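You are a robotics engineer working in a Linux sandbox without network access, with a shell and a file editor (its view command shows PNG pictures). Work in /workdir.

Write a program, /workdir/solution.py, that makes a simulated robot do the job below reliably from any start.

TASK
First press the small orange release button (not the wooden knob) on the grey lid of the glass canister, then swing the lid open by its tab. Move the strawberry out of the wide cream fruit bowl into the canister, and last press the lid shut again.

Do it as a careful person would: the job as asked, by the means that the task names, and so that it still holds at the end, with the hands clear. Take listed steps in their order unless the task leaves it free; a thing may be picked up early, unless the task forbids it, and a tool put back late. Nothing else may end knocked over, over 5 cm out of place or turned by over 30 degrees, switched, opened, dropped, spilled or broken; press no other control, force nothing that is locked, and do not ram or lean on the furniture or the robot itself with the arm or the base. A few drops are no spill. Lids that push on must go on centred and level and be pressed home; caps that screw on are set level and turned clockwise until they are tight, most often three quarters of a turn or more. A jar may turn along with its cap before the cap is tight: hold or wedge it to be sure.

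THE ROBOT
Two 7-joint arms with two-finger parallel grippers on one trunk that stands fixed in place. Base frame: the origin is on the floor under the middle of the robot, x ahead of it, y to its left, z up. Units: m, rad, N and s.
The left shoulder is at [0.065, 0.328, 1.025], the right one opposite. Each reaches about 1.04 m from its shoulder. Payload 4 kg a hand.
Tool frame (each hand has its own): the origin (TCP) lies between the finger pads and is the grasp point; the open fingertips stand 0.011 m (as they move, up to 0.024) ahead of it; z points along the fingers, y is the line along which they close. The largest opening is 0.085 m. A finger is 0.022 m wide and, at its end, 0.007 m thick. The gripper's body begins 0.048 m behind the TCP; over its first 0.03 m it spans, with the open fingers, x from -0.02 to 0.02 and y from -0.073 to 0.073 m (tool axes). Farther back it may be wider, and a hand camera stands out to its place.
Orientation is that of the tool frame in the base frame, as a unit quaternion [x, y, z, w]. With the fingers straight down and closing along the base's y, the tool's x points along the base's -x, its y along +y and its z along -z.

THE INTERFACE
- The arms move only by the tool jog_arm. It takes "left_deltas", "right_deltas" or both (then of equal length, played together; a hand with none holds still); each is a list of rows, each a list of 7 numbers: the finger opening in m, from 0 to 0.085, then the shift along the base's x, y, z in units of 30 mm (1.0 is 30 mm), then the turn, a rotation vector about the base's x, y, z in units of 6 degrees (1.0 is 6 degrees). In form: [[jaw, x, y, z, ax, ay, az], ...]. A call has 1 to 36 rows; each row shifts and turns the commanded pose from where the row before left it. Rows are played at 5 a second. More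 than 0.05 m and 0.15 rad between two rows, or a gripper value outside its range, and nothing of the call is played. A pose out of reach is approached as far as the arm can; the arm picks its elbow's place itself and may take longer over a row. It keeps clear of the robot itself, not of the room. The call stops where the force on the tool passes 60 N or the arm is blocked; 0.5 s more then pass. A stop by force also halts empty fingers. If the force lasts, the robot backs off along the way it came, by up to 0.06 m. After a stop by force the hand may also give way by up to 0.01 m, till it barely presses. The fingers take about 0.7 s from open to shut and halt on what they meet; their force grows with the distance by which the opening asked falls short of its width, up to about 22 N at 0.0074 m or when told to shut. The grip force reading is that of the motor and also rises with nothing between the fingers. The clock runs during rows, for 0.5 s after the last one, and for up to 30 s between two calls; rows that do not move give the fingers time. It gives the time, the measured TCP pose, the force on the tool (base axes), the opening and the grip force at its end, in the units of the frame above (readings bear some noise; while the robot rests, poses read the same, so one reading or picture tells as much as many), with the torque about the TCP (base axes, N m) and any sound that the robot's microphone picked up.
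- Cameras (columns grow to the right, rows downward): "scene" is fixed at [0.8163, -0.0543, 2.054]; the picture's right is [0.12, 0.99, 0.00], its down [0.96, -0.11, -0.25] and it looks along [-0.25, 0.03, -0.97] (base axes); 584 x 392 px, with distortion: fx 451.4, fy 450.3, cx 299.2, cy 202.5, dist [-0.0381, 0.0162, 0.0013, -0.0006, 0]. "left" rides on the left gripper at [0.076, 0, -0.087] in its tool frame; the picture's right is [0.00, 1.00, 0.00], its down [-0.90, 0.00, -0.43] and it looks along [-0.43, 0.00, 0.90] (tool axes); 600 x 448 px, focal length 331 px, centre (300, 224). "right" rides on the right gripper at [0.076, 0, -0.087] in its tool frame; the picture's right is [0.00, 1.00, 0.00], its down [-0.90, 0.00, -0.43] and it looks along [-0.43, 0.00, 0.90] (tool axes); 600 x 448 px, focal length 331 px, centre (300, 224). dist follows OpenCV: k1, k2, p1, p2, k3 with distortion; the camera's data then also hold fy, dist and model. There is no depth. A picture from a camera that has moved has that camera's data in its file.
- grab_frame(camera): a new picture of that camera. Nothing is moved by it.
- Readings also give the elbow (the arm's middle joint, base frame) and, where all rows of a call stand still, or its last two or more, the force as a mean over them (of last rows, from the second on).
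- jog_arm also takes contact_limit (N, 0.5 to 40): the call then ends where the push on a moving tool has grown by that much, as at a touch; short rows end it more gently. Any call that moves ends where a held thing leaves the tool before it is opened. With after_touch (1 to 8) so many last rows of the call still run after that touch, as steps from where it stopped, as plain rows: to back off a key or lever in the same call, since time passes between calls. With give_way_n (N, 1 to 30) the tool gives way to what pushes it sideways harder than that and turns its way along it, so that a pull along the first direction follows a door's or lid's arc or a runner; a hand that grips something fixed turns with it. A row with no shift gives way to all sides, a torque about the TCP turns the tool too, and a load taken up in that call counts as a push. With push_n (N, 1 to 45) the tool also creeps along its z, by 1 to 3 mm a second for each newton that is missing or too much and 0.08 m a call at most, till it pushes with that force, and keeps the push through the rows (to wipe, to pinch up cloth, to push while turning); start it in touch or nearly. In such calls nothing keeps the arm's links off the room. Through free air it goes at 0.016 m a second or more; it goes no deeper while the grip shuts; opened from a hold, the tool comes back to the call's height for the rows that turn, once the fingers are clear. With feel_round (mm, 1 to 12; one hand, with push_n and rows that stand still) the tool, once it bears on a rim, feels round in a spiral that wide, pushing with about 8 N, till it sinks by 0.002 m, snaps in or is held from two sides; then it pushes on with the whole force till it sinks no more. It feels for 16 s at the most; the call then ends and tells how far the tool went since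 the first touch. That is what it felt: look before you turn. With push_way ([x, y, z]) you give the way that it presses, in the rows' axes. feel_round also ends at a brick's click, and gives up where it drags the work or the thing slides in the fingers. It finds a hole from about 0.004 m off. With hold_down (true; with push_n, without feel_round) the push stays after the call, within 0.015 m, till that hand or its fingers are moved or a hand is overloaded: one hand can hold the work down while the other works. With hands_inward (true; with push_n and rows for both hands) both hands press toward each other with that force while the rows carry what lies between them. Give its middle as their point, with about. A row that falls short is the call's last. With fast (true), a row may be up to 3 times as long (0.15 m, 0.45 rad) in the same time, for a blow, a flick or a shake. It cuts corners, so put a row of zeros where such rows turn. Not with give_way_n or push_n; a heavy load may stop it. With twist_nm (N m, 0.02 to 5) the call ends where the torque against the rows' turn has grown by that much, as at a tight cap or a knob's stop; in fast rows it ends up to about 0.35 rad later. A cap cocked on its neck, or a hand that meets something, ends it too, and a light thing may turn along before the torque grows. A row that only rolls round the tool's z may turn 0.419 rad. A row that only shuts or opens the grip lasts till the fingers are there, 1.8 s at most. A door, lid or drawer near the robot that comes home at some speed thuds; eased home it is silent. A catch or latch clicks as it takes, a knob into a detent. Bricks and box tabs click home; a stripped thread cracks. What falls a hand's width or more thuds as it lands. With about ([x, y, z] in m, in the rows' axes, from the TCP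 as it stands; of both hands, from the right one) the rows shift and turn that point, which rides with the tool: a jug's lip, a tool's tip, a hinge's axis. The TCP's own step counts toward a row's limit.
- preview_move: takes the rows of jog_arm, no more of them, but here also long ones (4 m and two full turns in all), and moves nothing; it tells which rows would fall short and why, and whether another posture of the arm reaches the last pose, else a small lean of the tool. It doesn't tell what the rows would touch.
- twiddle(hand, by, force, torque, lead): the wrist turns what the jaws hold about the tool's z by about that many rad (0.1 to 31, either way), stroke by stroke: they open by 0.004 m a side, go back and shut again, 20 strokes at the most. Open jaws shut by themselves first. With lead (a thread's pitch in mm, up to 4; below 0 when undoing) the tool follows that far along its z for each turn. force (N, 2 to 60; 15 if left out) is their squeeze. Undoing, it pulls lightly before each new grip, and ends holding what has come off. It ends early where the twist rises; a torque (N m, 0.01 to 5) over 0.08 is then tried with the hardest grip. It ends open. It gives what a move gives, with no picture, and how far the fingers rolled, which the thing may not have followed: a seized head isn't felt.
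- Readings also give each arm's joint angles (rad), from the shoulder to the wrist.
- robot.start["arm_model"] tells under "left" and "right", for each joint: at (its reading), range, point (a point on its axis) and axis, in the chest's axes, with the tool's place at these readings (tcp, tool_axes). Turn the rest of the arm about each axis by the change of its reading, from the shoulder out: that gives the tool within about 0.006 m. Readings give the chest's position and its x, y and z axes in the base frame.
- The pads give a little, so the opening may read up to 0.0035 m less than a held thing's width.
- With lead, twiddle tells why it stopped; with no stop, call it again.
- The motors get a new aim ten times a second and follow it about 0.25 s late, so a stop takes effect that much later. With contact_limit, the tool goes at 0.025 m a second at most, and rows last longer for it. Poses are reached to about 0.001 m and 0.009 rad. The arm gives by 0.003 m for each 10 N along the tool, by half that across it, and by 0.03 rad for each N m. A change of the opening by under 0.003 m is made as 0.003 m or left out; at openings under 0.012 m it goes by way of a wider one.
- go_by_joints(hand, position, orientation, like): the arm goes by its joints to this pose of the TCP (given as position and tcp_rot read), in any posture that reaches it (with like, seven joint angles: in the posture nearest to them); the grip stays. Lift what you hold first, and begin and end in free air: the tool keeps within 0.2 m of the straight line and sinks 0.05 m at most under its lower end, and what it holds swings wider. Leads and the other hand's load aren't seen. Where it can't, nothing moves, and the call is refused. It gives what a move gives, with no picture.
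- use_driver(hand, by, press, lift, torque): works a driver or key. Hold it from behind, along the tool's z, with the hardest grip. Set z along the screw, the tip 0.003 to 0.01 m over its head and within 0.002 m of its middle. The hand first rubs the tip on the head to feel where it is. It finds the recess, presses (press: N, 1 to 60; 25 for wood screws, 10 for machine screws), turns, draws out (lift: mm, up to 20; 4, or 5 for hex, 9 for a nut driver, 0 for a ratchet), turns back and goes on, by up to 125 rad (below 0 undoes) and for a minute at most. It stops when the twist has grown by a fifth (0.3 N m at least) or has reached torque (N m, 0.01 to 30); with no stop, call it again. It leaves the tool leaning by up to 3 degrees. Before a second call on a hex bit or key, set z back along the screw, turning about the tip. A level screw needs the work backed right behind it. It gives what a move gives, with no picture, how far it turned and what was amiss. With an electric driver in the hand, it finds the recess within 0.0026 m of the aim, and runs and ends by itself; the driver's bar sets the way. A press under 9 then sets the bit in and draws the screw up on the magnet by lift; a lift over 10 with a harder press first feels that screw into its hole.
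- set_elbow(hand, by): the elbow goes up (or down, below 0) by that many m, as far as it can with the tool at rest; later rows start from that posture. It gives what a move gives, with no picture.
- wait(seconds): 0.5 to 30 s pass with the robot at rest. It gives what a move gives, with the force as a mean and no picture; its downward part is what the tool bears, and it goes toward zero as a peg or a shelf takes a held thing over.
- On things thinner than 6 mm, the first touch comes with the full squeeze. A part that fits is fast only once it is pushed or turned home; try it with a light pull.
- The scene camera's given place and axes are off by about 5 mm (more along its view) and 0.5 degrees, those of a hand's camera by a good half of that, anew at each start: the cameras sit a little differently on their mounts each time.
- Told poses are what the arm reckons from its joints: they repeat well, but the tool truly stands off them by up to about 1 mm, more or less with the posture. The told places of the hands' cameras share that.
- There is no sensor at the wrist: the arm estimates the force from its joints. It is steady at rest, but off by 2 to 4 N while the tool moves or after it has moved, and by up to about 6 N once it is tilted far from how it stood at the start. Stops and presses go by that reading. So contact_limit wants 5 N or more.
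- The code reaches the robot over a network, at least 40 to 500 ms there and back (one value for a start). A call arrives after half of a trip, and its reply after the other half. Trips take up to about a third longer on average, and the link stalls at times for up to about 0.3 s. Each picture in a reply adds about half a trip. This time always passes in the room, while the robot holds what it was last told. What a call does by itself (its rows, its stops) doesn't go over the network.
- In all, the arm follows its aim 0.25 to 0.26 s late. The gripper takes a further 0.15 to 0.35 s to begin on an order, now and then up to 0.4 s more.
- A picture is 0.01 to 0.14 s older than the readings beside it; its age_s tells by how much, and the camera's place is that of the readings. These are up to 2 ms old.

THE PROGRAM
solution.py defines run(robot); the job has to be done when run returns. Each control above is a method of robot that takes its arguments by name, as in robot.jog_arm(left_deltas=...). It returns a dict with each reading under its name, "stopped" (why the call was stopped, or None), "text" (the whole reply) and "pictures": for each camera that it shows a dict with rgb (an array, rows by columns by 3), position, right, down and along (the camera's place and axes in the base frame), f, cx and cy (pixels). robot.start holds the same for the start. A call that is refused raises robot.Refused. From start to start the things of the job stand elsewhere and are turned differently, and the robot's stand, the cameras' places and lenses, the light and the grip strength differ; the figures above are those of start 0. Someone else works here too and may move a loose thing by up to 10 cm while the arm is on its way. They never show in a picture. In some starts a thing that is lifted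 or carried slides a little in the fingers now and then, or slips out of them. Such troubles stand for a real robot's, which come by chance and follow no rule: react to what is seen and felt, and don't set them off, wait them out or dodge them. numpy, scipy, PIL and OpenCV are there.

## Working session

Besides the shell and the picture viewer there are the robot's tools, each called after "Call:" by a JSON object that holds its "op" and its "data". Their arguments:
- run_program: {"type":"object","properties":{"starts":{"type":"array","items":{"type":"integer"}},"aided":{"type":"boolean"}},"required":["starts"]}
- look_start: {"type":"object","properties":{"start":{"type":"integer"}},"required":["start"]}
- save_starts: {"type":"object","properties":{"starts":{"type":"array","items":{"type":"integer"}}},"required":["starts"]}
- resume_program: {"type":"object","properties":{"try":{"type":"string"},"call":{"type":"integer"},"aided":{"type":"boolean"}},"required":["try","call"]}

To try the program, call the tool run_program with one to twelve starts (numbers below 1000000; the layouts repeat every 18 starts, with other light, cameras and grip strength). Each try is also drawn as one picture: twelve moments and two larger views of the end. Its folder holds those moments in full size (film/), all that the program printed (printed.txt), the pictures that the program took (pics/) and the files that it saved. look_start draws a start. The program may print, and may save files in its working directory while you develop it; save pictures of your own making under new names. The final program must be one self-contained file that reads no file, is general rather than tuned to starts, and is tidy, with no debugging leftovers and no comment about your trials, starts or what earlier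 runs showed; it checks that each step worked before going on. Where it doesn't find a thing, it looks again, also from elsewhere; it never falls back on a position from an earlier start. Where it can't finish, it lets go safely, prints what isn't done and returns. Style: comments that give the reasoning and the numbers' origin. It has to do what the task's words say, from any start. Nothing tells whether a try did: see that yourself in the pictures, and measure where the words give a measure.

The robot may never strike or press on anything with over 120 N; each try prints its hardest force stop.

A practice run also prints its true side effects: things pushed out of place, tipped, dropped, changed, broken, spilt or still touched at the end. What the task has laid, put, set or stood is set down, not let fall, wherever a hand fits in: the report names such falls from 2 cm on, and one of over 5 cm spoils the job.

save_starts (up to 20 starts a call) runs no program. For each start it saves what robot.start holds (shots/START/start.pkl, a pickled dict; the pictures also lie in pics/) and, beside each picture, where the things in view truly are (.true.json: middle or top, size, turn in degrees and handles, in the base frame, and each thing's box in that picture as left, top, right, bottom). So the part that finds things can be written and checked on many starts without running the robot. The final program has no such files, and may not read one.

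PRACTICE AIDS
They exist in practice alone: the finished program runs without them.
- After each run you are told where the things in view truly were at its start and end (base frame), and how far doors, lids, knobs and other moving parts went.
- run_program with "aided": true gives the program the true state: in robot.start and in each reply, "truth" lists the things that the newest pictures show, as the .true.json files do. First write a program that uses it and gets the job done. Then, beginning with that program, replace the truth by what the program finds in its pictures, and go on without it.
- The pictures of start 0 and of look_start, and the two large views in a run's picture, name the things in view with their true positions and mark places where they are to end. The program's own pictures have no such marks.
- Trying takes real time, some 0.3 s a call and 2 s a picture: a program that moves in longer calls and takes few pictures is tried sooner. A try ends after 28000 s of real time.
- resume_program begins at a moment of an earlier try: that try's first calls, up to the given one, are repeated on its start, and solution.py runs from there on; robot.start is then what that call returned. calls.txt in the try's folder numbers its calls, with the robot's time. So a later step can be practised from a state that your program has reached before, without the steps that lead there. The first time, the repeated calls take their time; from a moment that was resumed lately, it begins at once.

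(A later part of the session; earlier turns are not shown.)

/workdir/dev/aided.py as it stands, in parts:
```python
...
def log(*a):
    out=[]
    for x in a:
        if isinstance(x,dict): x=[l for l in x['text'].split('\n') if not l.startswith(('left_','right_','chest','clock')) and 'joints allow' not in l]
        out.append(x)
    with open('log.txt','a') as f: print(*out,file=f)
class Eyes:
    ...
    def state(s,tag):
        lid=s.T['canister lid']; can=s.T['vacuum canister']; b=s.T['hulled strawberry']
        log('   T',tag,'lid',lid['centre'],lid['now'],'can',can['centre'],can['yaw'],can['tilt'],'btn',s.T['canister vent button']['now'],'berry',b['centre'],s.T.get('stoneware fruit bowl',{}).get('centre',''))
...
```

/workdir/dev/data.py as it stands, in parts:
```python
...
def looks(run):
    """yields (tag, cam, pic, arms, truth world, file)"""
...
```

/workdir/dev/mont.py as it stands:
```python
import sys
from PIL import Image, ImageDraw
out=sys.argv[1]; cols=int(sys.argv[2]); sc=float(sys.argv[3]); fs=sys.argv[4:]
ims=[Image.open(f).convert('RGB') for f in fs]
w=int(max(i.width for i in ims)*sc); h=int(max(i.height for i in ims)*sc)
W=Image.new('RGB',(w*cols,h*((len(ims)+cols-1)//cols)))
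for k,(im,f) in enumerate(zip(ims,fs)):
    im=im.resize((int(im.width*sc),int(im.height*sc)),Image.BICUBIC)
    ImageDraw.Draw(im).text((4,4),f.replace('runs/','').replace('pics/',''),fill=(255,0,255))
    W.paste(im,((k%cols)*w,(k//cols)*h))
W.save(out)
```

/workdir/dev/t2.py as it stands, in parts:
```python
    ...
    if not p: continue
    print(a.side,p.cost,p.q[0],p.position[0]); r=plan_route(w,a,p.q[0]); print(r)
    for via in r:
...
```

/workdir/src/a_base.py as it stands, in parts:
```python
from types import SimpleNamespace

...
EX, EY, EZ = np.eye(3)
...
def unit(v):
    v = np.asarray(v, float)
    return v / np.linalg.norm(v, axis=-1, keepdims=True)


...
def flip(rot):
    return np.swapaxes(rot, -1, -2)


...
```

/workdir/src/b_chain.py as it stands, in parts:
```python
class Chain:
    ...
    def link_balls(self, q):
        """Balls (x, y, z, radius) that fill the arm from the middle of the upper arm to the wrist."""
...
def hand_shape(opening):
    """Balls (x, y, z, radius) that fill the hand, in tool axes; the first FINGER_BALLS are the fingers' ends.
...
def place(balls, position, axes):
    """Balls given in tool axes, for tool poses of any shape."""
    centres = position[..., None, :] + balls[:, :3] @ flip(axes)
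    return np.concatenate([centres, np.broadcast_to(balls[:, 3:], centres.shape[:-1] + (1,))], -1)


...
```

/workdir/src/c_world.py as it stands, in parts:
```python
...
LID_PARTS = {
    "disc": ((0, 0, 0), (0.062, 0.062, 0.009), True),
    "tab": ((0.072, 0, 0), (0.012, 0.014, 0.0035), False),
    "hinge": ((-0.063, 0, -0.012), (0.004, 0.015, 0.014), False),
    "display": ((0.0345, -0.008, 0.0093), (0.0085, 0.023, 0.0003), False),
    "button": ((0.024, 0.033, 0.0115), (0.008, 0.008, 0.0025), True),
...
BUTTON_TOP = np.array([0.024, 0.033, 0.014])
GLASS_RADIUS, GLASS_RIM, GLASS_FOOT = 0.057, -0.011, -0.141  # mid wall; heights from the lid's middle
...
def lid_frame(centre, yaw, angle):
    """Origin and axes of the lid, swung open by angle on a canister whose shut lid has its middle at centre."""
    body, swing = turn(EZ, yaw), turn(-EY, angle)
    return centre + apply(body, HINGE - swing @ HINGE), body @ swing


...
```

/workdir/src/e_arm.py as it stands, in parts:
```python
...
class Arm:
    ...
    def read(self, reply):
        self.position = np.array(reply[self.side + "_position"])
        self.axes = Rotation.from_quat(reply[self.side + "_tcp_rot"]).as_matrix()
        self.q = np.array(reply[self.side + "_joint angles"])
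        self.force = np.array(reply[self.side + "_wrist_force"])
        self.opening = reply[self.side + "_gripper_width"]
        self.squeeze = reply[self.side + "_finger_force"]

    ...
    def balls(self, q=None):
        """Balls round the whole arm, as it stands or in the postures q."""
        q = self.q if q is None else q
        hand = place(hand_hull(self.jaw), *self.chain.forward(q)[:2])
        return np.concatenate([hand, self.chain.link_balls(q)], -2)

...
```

View /tmp/m1.png

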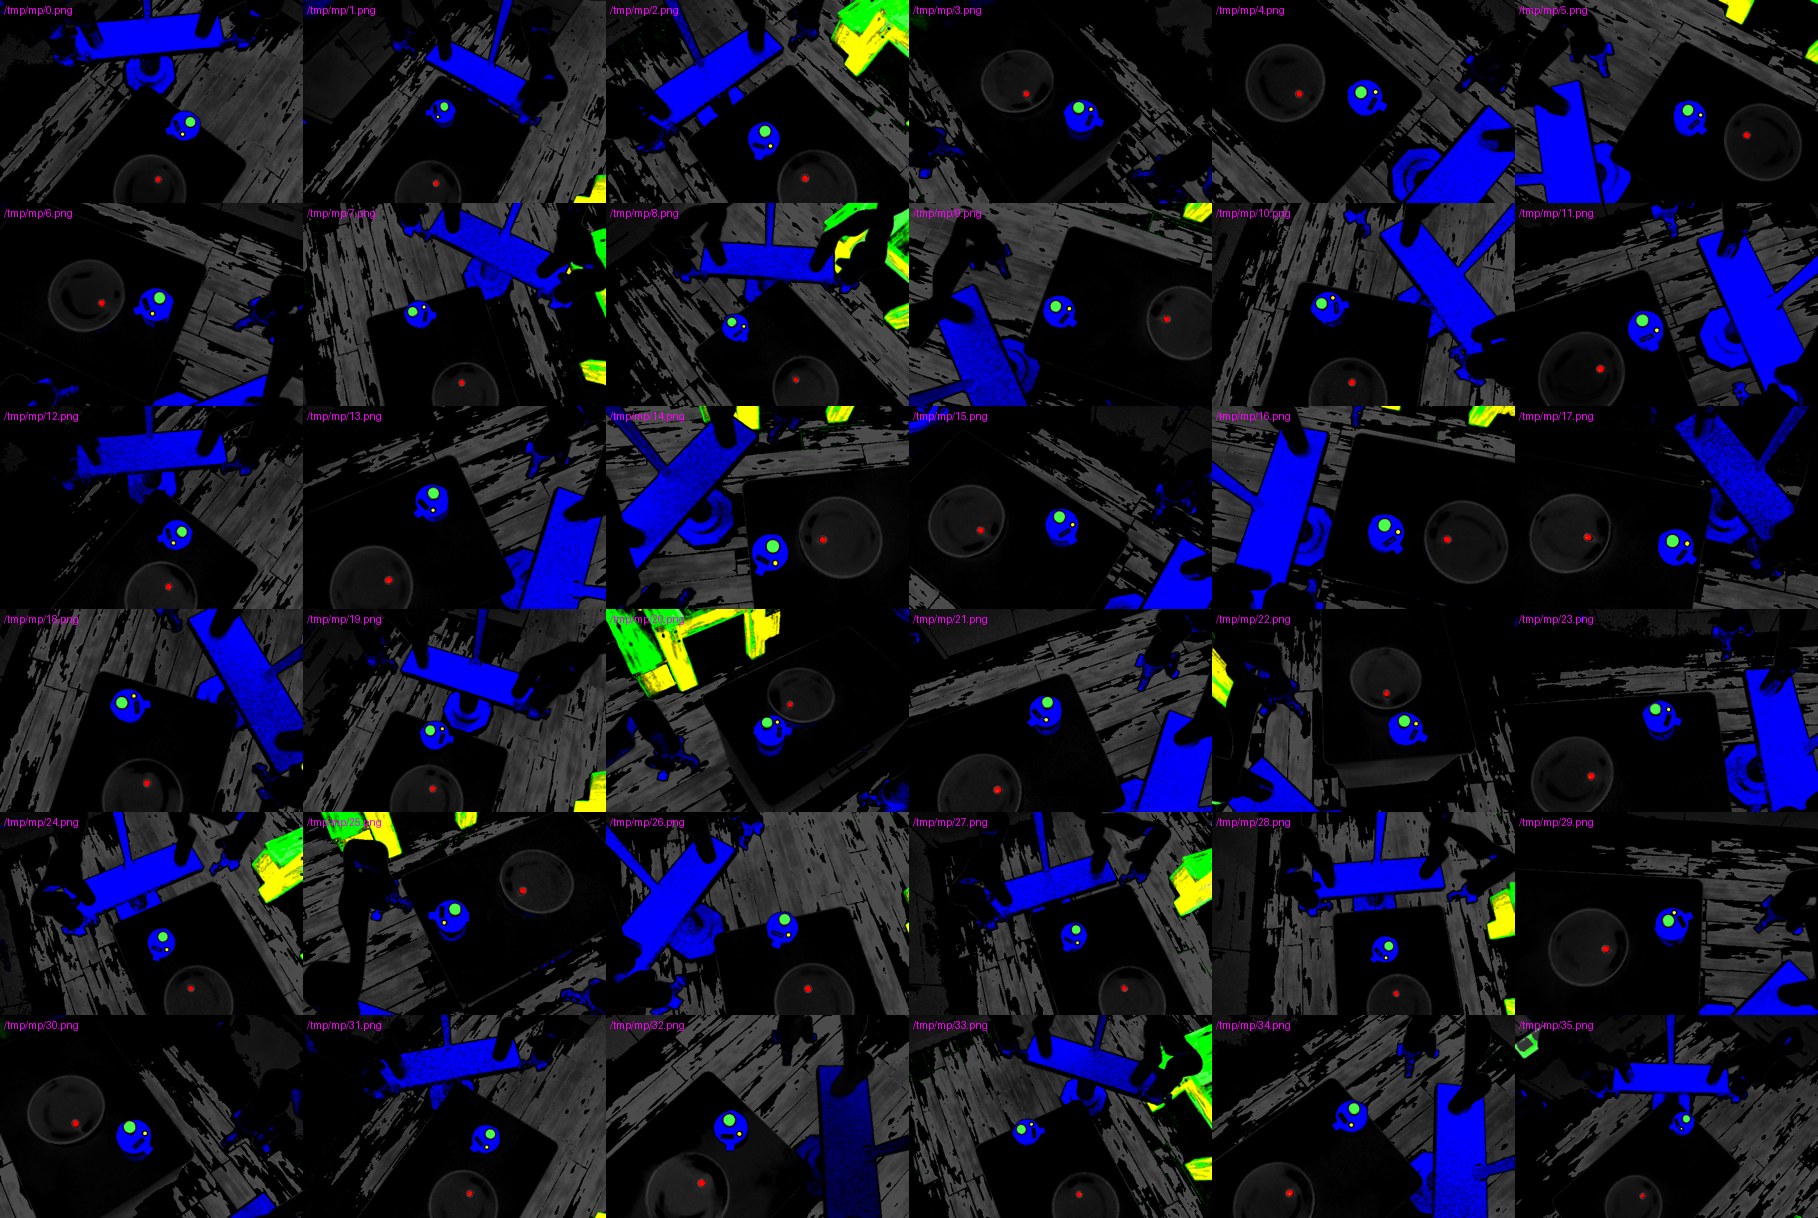

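View /tmp/m2.png

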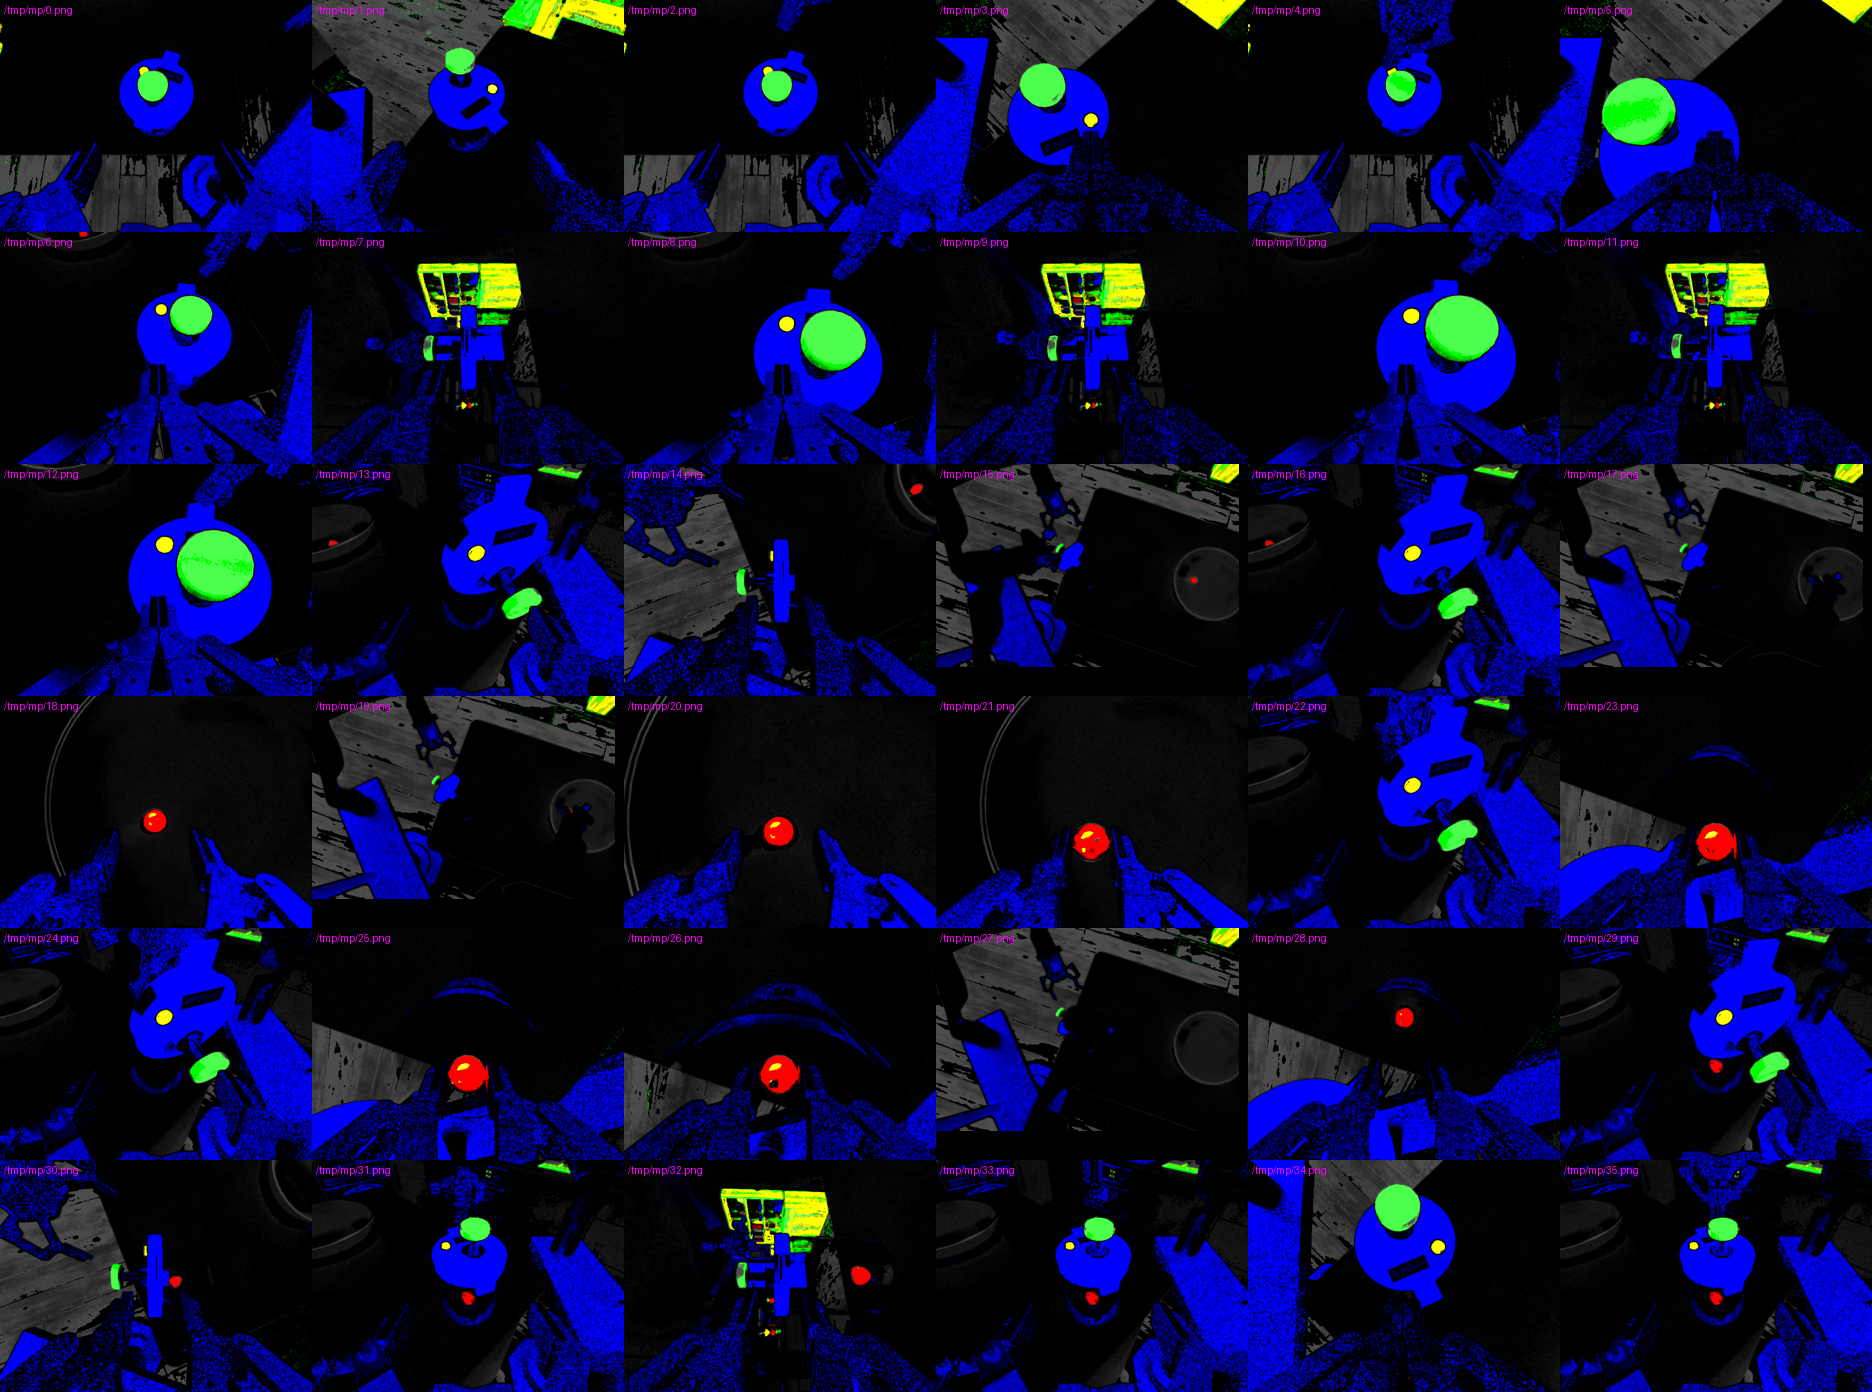

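```bash
cd /workdir && cat > src/d_eyes.py <<'E'
def within(value, low, high, soft):
    """1 inside a range, fading to 0 over soft outside it."""
    return np.clip(1 + np.minimum(value - low, high - value) / soft, 0, 1)


class View:
    """One picture: its camera, where it shows which colour, and where the robot is in the way."""

    def __init__(self, camera, picture, mount):
        self.camera, self.mount = camera, mount
        self.position = np.array(picture["position"])
        self.axes = Rotation.from_matrix(np.array([picture[k] for k in ("right", "down", "along")]).T).as_matrix()
        self.focal = np.array([picture["f"], picture.get("fy", picture["f"])])
        self.middle = np.array([picture["cx"], picture["cy"]])
        self.bend = picture.get("dist", [0])[0]  # the other terms move no pixel by more than one
        # Cast and exposure vary, so colours are taken against the bright parts: the counter and the white arms.
        rgb = cv2.GaussianBlur(np.asarray(picture["rgb"], np.float32), (0, 0), 0.7)
        dimmest = rgb.min(-1)
        low, high = np.percentile(dimmest, [75, 95])
        self.rgb = rgb / np.maximum(np.median(rgb[(dimmest >= low) & (dimmest <= high)], 0), 1)
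        red, warm = np.moveaxis(-np.diff(np.log(self.rgb + 0.04)), -1, 0)  # ln(R / G) and ln(G / B)
        light = self.rgb[..., 1]
        self.yellow = red + warm
        self.colours = {  # ranges read off pictures from all three cameras, with some room to spare
            "grey": within(light, 0.12, 0.55, 0.1) * within(self.yellow, -0.5, -0.06, 0.08),
            "wood": within(light, 0.45, 0.9, 0.15) * within(red, 0.15, 0.32, 0.08) * within(warm, 0.27, 0.55, 0.08),
            "orange": within(red, 0.4, 0.8, 0.1) * within(warm, 0.3, 0.9, 0.1),
            "red": within(red - warm, 0.6, 9, 0.3),
            "pale": within(light, 0.6, 9, 0.15),
        }
        self.open = np.ones(light.shape, np.float32)

    def local(self, points, mount=None):
        """Points in the camera's axes; mount is the small shift and turn by which the camera is off its told place."""
        mount = self.mount if mount is None else mount
        return ((points - self.position) @ self.axes - mount[:3]) @ (np.eye(3) + np.cross(np.eye(3), mount[3:]))

    def pixels(self, points, mount=None):
        local = self.local(points, mount)
        xy = local[..., :2] / np.maximum(local[..., 2:], 1e-3)
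        return xy * (1 + self.bend * np.minimum((xy ** 2).sum(-1, keepdims=True), 1)) * self.focal + self.middle

    def at_height(self, pixels, height):
        """Where the rays through pixels meet a level plane."""
        xy = (pixels - self.middle) / self.focal
        xy = xy / (1 + self.bend * (xy ** 2).sum(-1, keepdims=True))
        ray = np.concatenate([xy, np.ones_like(xy[..., :1])], -1)
        ray = (ray + np.cross(self.mount[3:], ray)) @ self.axes.T
        eye = self.position + self.axes @ self.mount[:3]
        return eye + ray * ((height - eye[2]) / ray[..., 2])[..., None]

    def hide(self, balls, target):
        """Blank out the robot's balls that are not well behind the target."""
        self.open[:] = 1
        local = self.local(balls[:, :3])
        near = (local[:, 2] > balls[:, 3] + 0.005) & (local[:, 2] < self.local(target)[2] + 0.08)
        for pixel, point, radius in zip(self.pixels(balls[near, :3]), local[near], balls[near, 3]):
            size = self.focal[0] * (radius + 0.003) * np.linalg.norm(point) / point[2] ** 2
            cv2.circle(self.open, tuple(np.rint(pixel).astype(int).tolist()), int(size), 0, -1)


def sample(image, pixels):
    """An image's values at pixels of shape (N, M, 2); zero outside it."""
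    return cv2.remap(image.astype(np.float32), np.clip(pixels, -9, 9999).astype(np.float32), None, cv2.INTER_LINEAR)


def search(score, states, spread):
    """The state that scores best: the best ones are kept and varied, less and less."""
    random = np.random.default_rng(0)
    for k in range(8):
        best = states[np.argsort(-score(states))[:50]]
        states = np.repeat(best, 25, 0)
        states = np.vstack([best, states + random.normal(size=states.shape) * spread * 0.7 ** k])
    return best[0]


def circle(radius, count, middle=(0, 0, 0)):
    around = 2 * np.pi * np.arange(count) / count
    return middle + radius * np.stack([np.cos(around), np.sin(around), 0 * around], -1)


# A state of the canister is x, y, z of the shut lid's middle, the tab's heading and the lid's angle.
def on_lid(states, local):
    origin, axes = lid_frame(states[..., :3], states[..., 3], states[..., 4])
    return origin[..., None, :] + local @ flip(axes)


def lid_score(view, states):
    """How well a view's colours agree with each state; 0 where it shows nothing of it."""
    grey, wood, orange = (view.colours[name] for name in ("grey", "wood", "orange"))
    solid = 2 * np.maximum(grey, np.maximum(wood, orange)) - 1
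    origin, axes = lid_frame(states[:, :3], states[:, 3], states[:, 4])
    facing = (unit(view.position - origin) * axes[..., 2]).sum(-1)  # 1 from above, 0 edge on, -1 from below
    checks = [
        (np.vstack([circle(0.056, 16), circle(0.04, 8)]), solid, 1.0),
        (circle(0.007, 4, (0.074, 0, 0)), solid, 0.3),
        (circle(0.073, 16)[[2, 3, 4, 5, 6, 10, 11, 12, 13, 14]], 1 - 2 * grey, 0.7 * within(np.abs(facing), 0.4, 1, 0.3)),
        (circle(0.014, 6, LID_PARTS["knob"][0]), 2 * wood - 1, 0.6 * (facing > -0.4)),
        (circle(0.004, 3, BUTTON_TOP), orange, 0.5 * (facing > 0)),
    ]
    return sum(weight * sample(image * view.open, view.pixels(on_lid(states, local))).mean(-1)
               for local, image, weight in checks)


PART_COLOURS = {"disc": "grey", "tab": "grey", "hinge": "grey", "display": "pale", "button": "orange", "knob": "wood"}
GLASS = ((0, 0, (GLASS_RIM + GLASS_FOOT) / 2), (GLASS_RADIUS + 0.002,) * 2 + ((GLASS_RIM - GLASS_FOOT) / 2,), True)


def part_points(state, name, local):
    return on_lid(state * [1, 1, 1, 1, name != "glass"], local)


def outlines(view, state):
    """For each part, points along its visible outline: their places on the part and their outward pixel normals."""
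    origin, axes = lid_frame(state[:3], state[3], state[4])
    from_above = (view.position - origin) @ axes[:, 2] > 0
    parts = [("glass", GLASS)] + sorted(LID_PARTS.items(), key=lambda part: part[1][0][2], reverse=not from_above)
    painted, found = np.zeros(view.open.shape, np.float32), []
    for name, (middle, half, is_round) in parts:
        ring = circle(1, 64) if is_round else np.sign(circle(1, 8)[1::2])
        corners = middle + half * np.vstack([ring + EZ, ring - EZ])
        points = part_points(state, name, corners)
        if view.local(points)[:, 2].min() < 0.03:
            continue
        pixels = view.pixels(points)
        hull = cv2.convexHull(pixels.astype(np.float32), returnPoints=False)[:, 0]
        sides = np.roll(pixels[hull], -1, 0) - pixels[hull]
        lengths = np.cumsum(np.append(0, np.linalg.norm(sides, axis=1)))
        count = int(np.clip(lengths[-1] / 4, 8, 100))
        side, share = np.divmod(np.interp((np.arange(count) + 0.5) / count * lengths[-1], lengths, range(len(lengths))), 1)
        side, share = side.astype(int), share[:, None]
        local = corners[hull][side] * (1 - share) + np.roll(corners[hull], -1, 0)[side] * share
        # Parts of one colour are painted alike, since no edge shows between them.
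        paint = 1 + (list(view.colours) + [None]).index(PART_COLOURS.get(name)) + (name == "glass")
        cv2.fillConvexPoly(painted, np.rint(pixels[hull]).astype(np.int32), paint)
        if name == "glass" or name in PART_COLOURS:
            found.append((name, paint, local, unit(sides[side])[:, ::-1] * [1, -1]))
    for name, paint, local, normals in found:
        probes = view.pixels(part_points(state, name, local))[:, None] + [[-2], [2.5]] * normals[:, None]
        inside, outside = sample(painted, np.rint(probes)).T
        shown = (inside == paint) & (outside < paint if name == "glass" else outside != paint)
        shown &= sample(view.open, probes).min(-1) == 1
        if name == "glass":
            shown &= outside == 0
        if shown.any():
            yield name, local[shown], normals[shown]


def find_edges(view, state, reach):
    """The edge that best fits each outline point, up to reach pixels off, with its strength."""
    steps = np.arange(-reach - 2, reach + 2.1, 0.5)
    edges = []
    for name, local, normals in outlines(view, state):
        pixels = view.pixels(part_points(state, name, local))
        lines = pixels[:, None] + steps[:, None] * normals[:, None]
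        rgb = sample(view.rgb, lines)
        change = rgb[:, 6:-2] - rgb[:, 2:-6]
        if name == "glass":
            strength = np.maximum(change.mean(-1), 0)  # it is a little darker than what is behind it
            fitting = np.minimum(strength, 0.1)
        else:
            strength = np.linalg.norm(change, axis=-1)
            colour = sample(view.colours[PART_COLOURS[name]], lines)
            fitting = colour[:, :-8] * (1 - 0.7 * colour[:, 8:]) * np.minimum(strength, 0.25)
        peaks = (strength[:, 1:-1] >= strength[:, :-2]) & (strength[:, 1:-1] > strength[:, 2:])
        usable = sample(view.open, lines)
        fitting = (fitting * usable[:, :-8] * usable[:, 8:])[:, 1:-1] * peaks
        best = np.argmax(fitting * (1 - 0.5 * np.abs(steps[5:-5]) / reach), -1)
        rows = np.arange(len(best))
        before, peak, after = (strength[rows, best + k] for k in range(3))
        offset = steps[5 + best] + 0.25 * (after - before) / np.maximum(2 * peak - before - after, 1e-6)
        weight = within(fitting[rows, best], 0.1, 9, 0.07)
        edges.append((name, local, normals, pixels + np.where(weight > 0, offset, 0)[:, None] * normals, weight))
    return edges


def edge_misses(view, state, edges, mount=None):
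    """Pixels by which the outline misses the edges that were found, and their weights."""
    misses = [((view.pixels(part_points(state, name, local), mount) - pixels) * normals).sum(-1)
              for name, local, normals, pixels, _ in edges]
    return np.concatenate(misses + [[]]), np.concatenate([edge[-1] for edge in edges] + [[]])


def fit_canister(views, state, doubt, mount_doubt):
    """The state whose outlines lie on the views' edges, with each camera's mount, and each view's share of hits.

    The state may differ from the given one by about doubt and the mounts by mount_doubt[camera]. Besides, each
    picture may be off by 0.7 mm, as the arm's reckoning is.
    """
    cameras = sorted({view.camera for view in views})
    scale = np.concatenate([doubt] + [mount_doubt[camera] for camera in cameras] + [[0.0007] * 3 * len(views)])

    def unpack(x):
        own, shared, single = np.split(x * scale, [5, 5 + 6 * len(cameras)])
        shared, single = dict(zip(cameras, shared.reshape(-1, 6))), np.pad(single.reshape(-1, 3), ((0, 0), (0, 3)))
        return state + own, shared, [view.mount + shared[view.camera] + off for view, off in zip(views, single)]

    def errors(x, edges, soft):
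        now, _, mounts = unpack(x)
        pairs = [edge_misses(view, now, found, mount) for view, found, mount in zip(views, edges, mounts)]
        miss, weight = np.concatenate(pairs, -1)
        # Far misses are other edges and count ever less. Neighbours err alike, so a pixel counts as half a sigma.
        return np.concatenate([0.5 * weight * np.sign(miss) * soft * np.sqrt(np.log1p((miss / soft) ** 2)), x])

    x = np.zeros(len(scale))
    for reach in (14, 7, 3, 2):
        now, _, mounts = unpack(x)
        moved = [copy.copy(view) for view in views]
        for view, mount in zip(moved, mounts):
            view.mount = mount
        edges = [find_edges(view, now, reach) for view in moved]
        x = optimize.least_squares(errors, x, args=(edges, reach / 3), max_nfev=8).x
    now, shared, mounts = unpack(x)
    hits = []
    for view, found, mount in zip(views, edges, mounts):
        miss, weight = edge_misses(view, now, [edge for edge in found if edge[0] != "glass"], mount)
        hits.append((np.sum((np.abs(miss) < 1) & (weight > 0.5)), len(miss)))
    return now, shared, np.array(hits)
E
sed -i 's/^from types import SimpleNamespace/import copy\nfrom types import SimpleNamespace/' src/a_base.py
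cat >> dev/data.py <<'E'
def robot_balls(arms,camera=None):
    return np.vstack([b for a in arms for b in (place(hand_shape(a.opening),a.position,a.axes),a.chain.link_balls(a.q))])
def st_of(w): return np.array([*w.centre,w.yaw,w.angle])
def mkview(cam,p,arms,target,mount=None):
    v=View(cam,p,np.zeros(6) if mount is None else mount); v.hide(robot_balls(arms),target); return v
def draw(v,state,out,reach=3,S=2):
    im=np.clip(v.rgb*200*(0.6+0.4*v.open[...,None]),0,255).astype(np.uint8); im=cv2.resize(im,None,fx=S,fy=S,interpolation=cv2.INTER_CUBIC)
    for name,local,n,px,w in find_edges(v,state,reach):
        m=v.pixels(part_points(state,name,local))
        for a,b,ww in zip(m,px,w):
            f=lambda a:tuple(np.rint((a+0.5)*S-0.5).astype(int).tolist())
            cv2.circle(im,f(a),1,(0,255,0) if ww>0.5 else (255,0,0),-1)
            if ww>0.5 and np.linalg.norm(a-b)>1: cv2.circle(im,f(b),1,(255,0,255),-1)
    cv2.imwrite(out,im[...,::-1])
def err(s,w):
    d=s-st_of(w); d[3]=(d[3]+np.pi)%(2*np.pi)-np.pi
    return d*[1000,1000,1000,57.3,57.3]
def groups(run):
    G=[]; last=None
    for l in looks(run):
        if l[0]=='canister' and l[1]=='right' and G and G[-1][0][0]=='canister' and len(G[-1])==1: G[-1].append(l)
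        elif l[0]=='berry' and l[1]!='scene': G[-1].append(l)
        else: G.append([l])
    return G
E
cat > /tmp/f1.py <<'E'
exec(open('/workdir/dev/data.py').read())
G=[g for g in groups(sys.argv[1]) if g[0][0]=='canister']
MD={c:np.array([.003]*3+[.005]*3) for c in('left','right')}
w=G[0][0][4]; views=[mkview(l[1],l[2],l[3],w.centre) for g in G[:5] for l in g]
for v in views:
    t=time.time(); s,m,h=fit_canister([v],st_of(w),np.array([.02,.02,.02,.3,.001]),{c:np.full(6,1e-6) for c in MD}); print(v.camera,err(s,w),h,round(time.time()-t,2))
t=time.time(); s,m,h=fit_canister(views,st_of(w),np.array([.02,.02,.02,.3,.001]),MD); print(err(s,w),{k:v*1000 for k,v in m.items()},h.tolist(),time.time()-t)
os.makedirs('/tmp/mp',exist_ok=True); o=[]
for k,g in enumerate(G[5:]):
    w=g[-1][4]; vs=[mkview(l[1],l[2],l[3],w.centre,m[l[1]]) for l in g]
    s,_,h=fit_canister(vs,st_of(w),np.array([.02,.02,.001,.3,.2]),{c:np.full(6,1e-6) for c in MD}); print(k,round(np.degrees(w.angle)),err(s,w),h.tolist())
    for v in vs: o.append(f'/tmp/mp/{len(o)}.png'); draw(v,s,o[-1])
os.system('python3 /workdir/dev/mont.py /tmp/m.png 3 0.6 '+' '.join(o[2:8]+o[12:15]))
E
python3 /tmp/f1.py 017_start3
```

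```text
left [-0.88  7.65  6.17  0.18  0.  ] [[131 173]] 0.34
right [ 3.65  3.56  0.41 -0.11 -0.  ] [[150 194]] 0.26
left [-0.87  7.61  6.17  0.19  0.  ] [[132 173]] 0.33
right [ 3.9   3.32 -1.61 -0.61 -0.01] [[138 191]] 0.3
left [-0.8   7.6   6.37  0.08 -0.  ] [[124 161]] 0.32
right [ 4.96  2.83 -6.5   9.11 -0.  ] [[ 74 128]] 0.2
left [ 3.92  3.04 -0.98 -1.83 -0.  ] [[22 66]] 0.28
right [ 7.14 -0.31 -1.17 -2.13 -0.  ] [[103 168]] 0.34
left [ 3.86  3.07 -1.07 -1.72 -0.  ] [[22 62]] 0.28
right [ 7.12 -0.16 -0.79  3.57 -0.  ] [[ 49 115]] 0.25
[ 1.44 -1.51 -0.58 -0.14 -0.01] {'left': array([-0.13, -3.  ,  9.81,  3.6 ,  1.48,  1.6 ]), 'right': array([-0.43,  3.47, -2.34, -8.73,  2.79, -1.41])} [[128, 174], [151, 194], [126, 173], [151, 192], [118, 162], [51, 136], [18, 70], [86, 166], [19, 70], [36, 116]] 8.450104713439941
0 0 [ 0.43  0.22 -0.92  7.39  0.45] [[35, 106], [56, 137]]
1 98 [ 1.28 -1.46 -0.86 -0.14 -0.4 ] [[67, 113], [25, 88]]
2 98 [ 0.48  0.81  0.17  0.77 -1.14] [[71, 134], [0, 8]]
3 98 [ 0.57  0.79  0.27  1.19 -0.82] [[61, 138], [0, 0]]
4 98 [ 1.38 -1.4  -0.74 -0.1  -0.44] [[80, 120], [21, 81]]
5 3 [ 0.77 -1.66 -0.04 -0.6  -0.34] [[77, 121], [113, 142]]
6 3 [ 1.21 -1.01 -0.02 -0.11 -0.27] [[128, 186], [121, 135]]
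7 3 [ 1.39  0.08 -0.5  -0.53 -1.3 ] [[83, 133], [83, 130]]
8 0 [ 1.25 -1.15  0.07 -0.08 -0.39] [[124, 184], [168, 202]]
```

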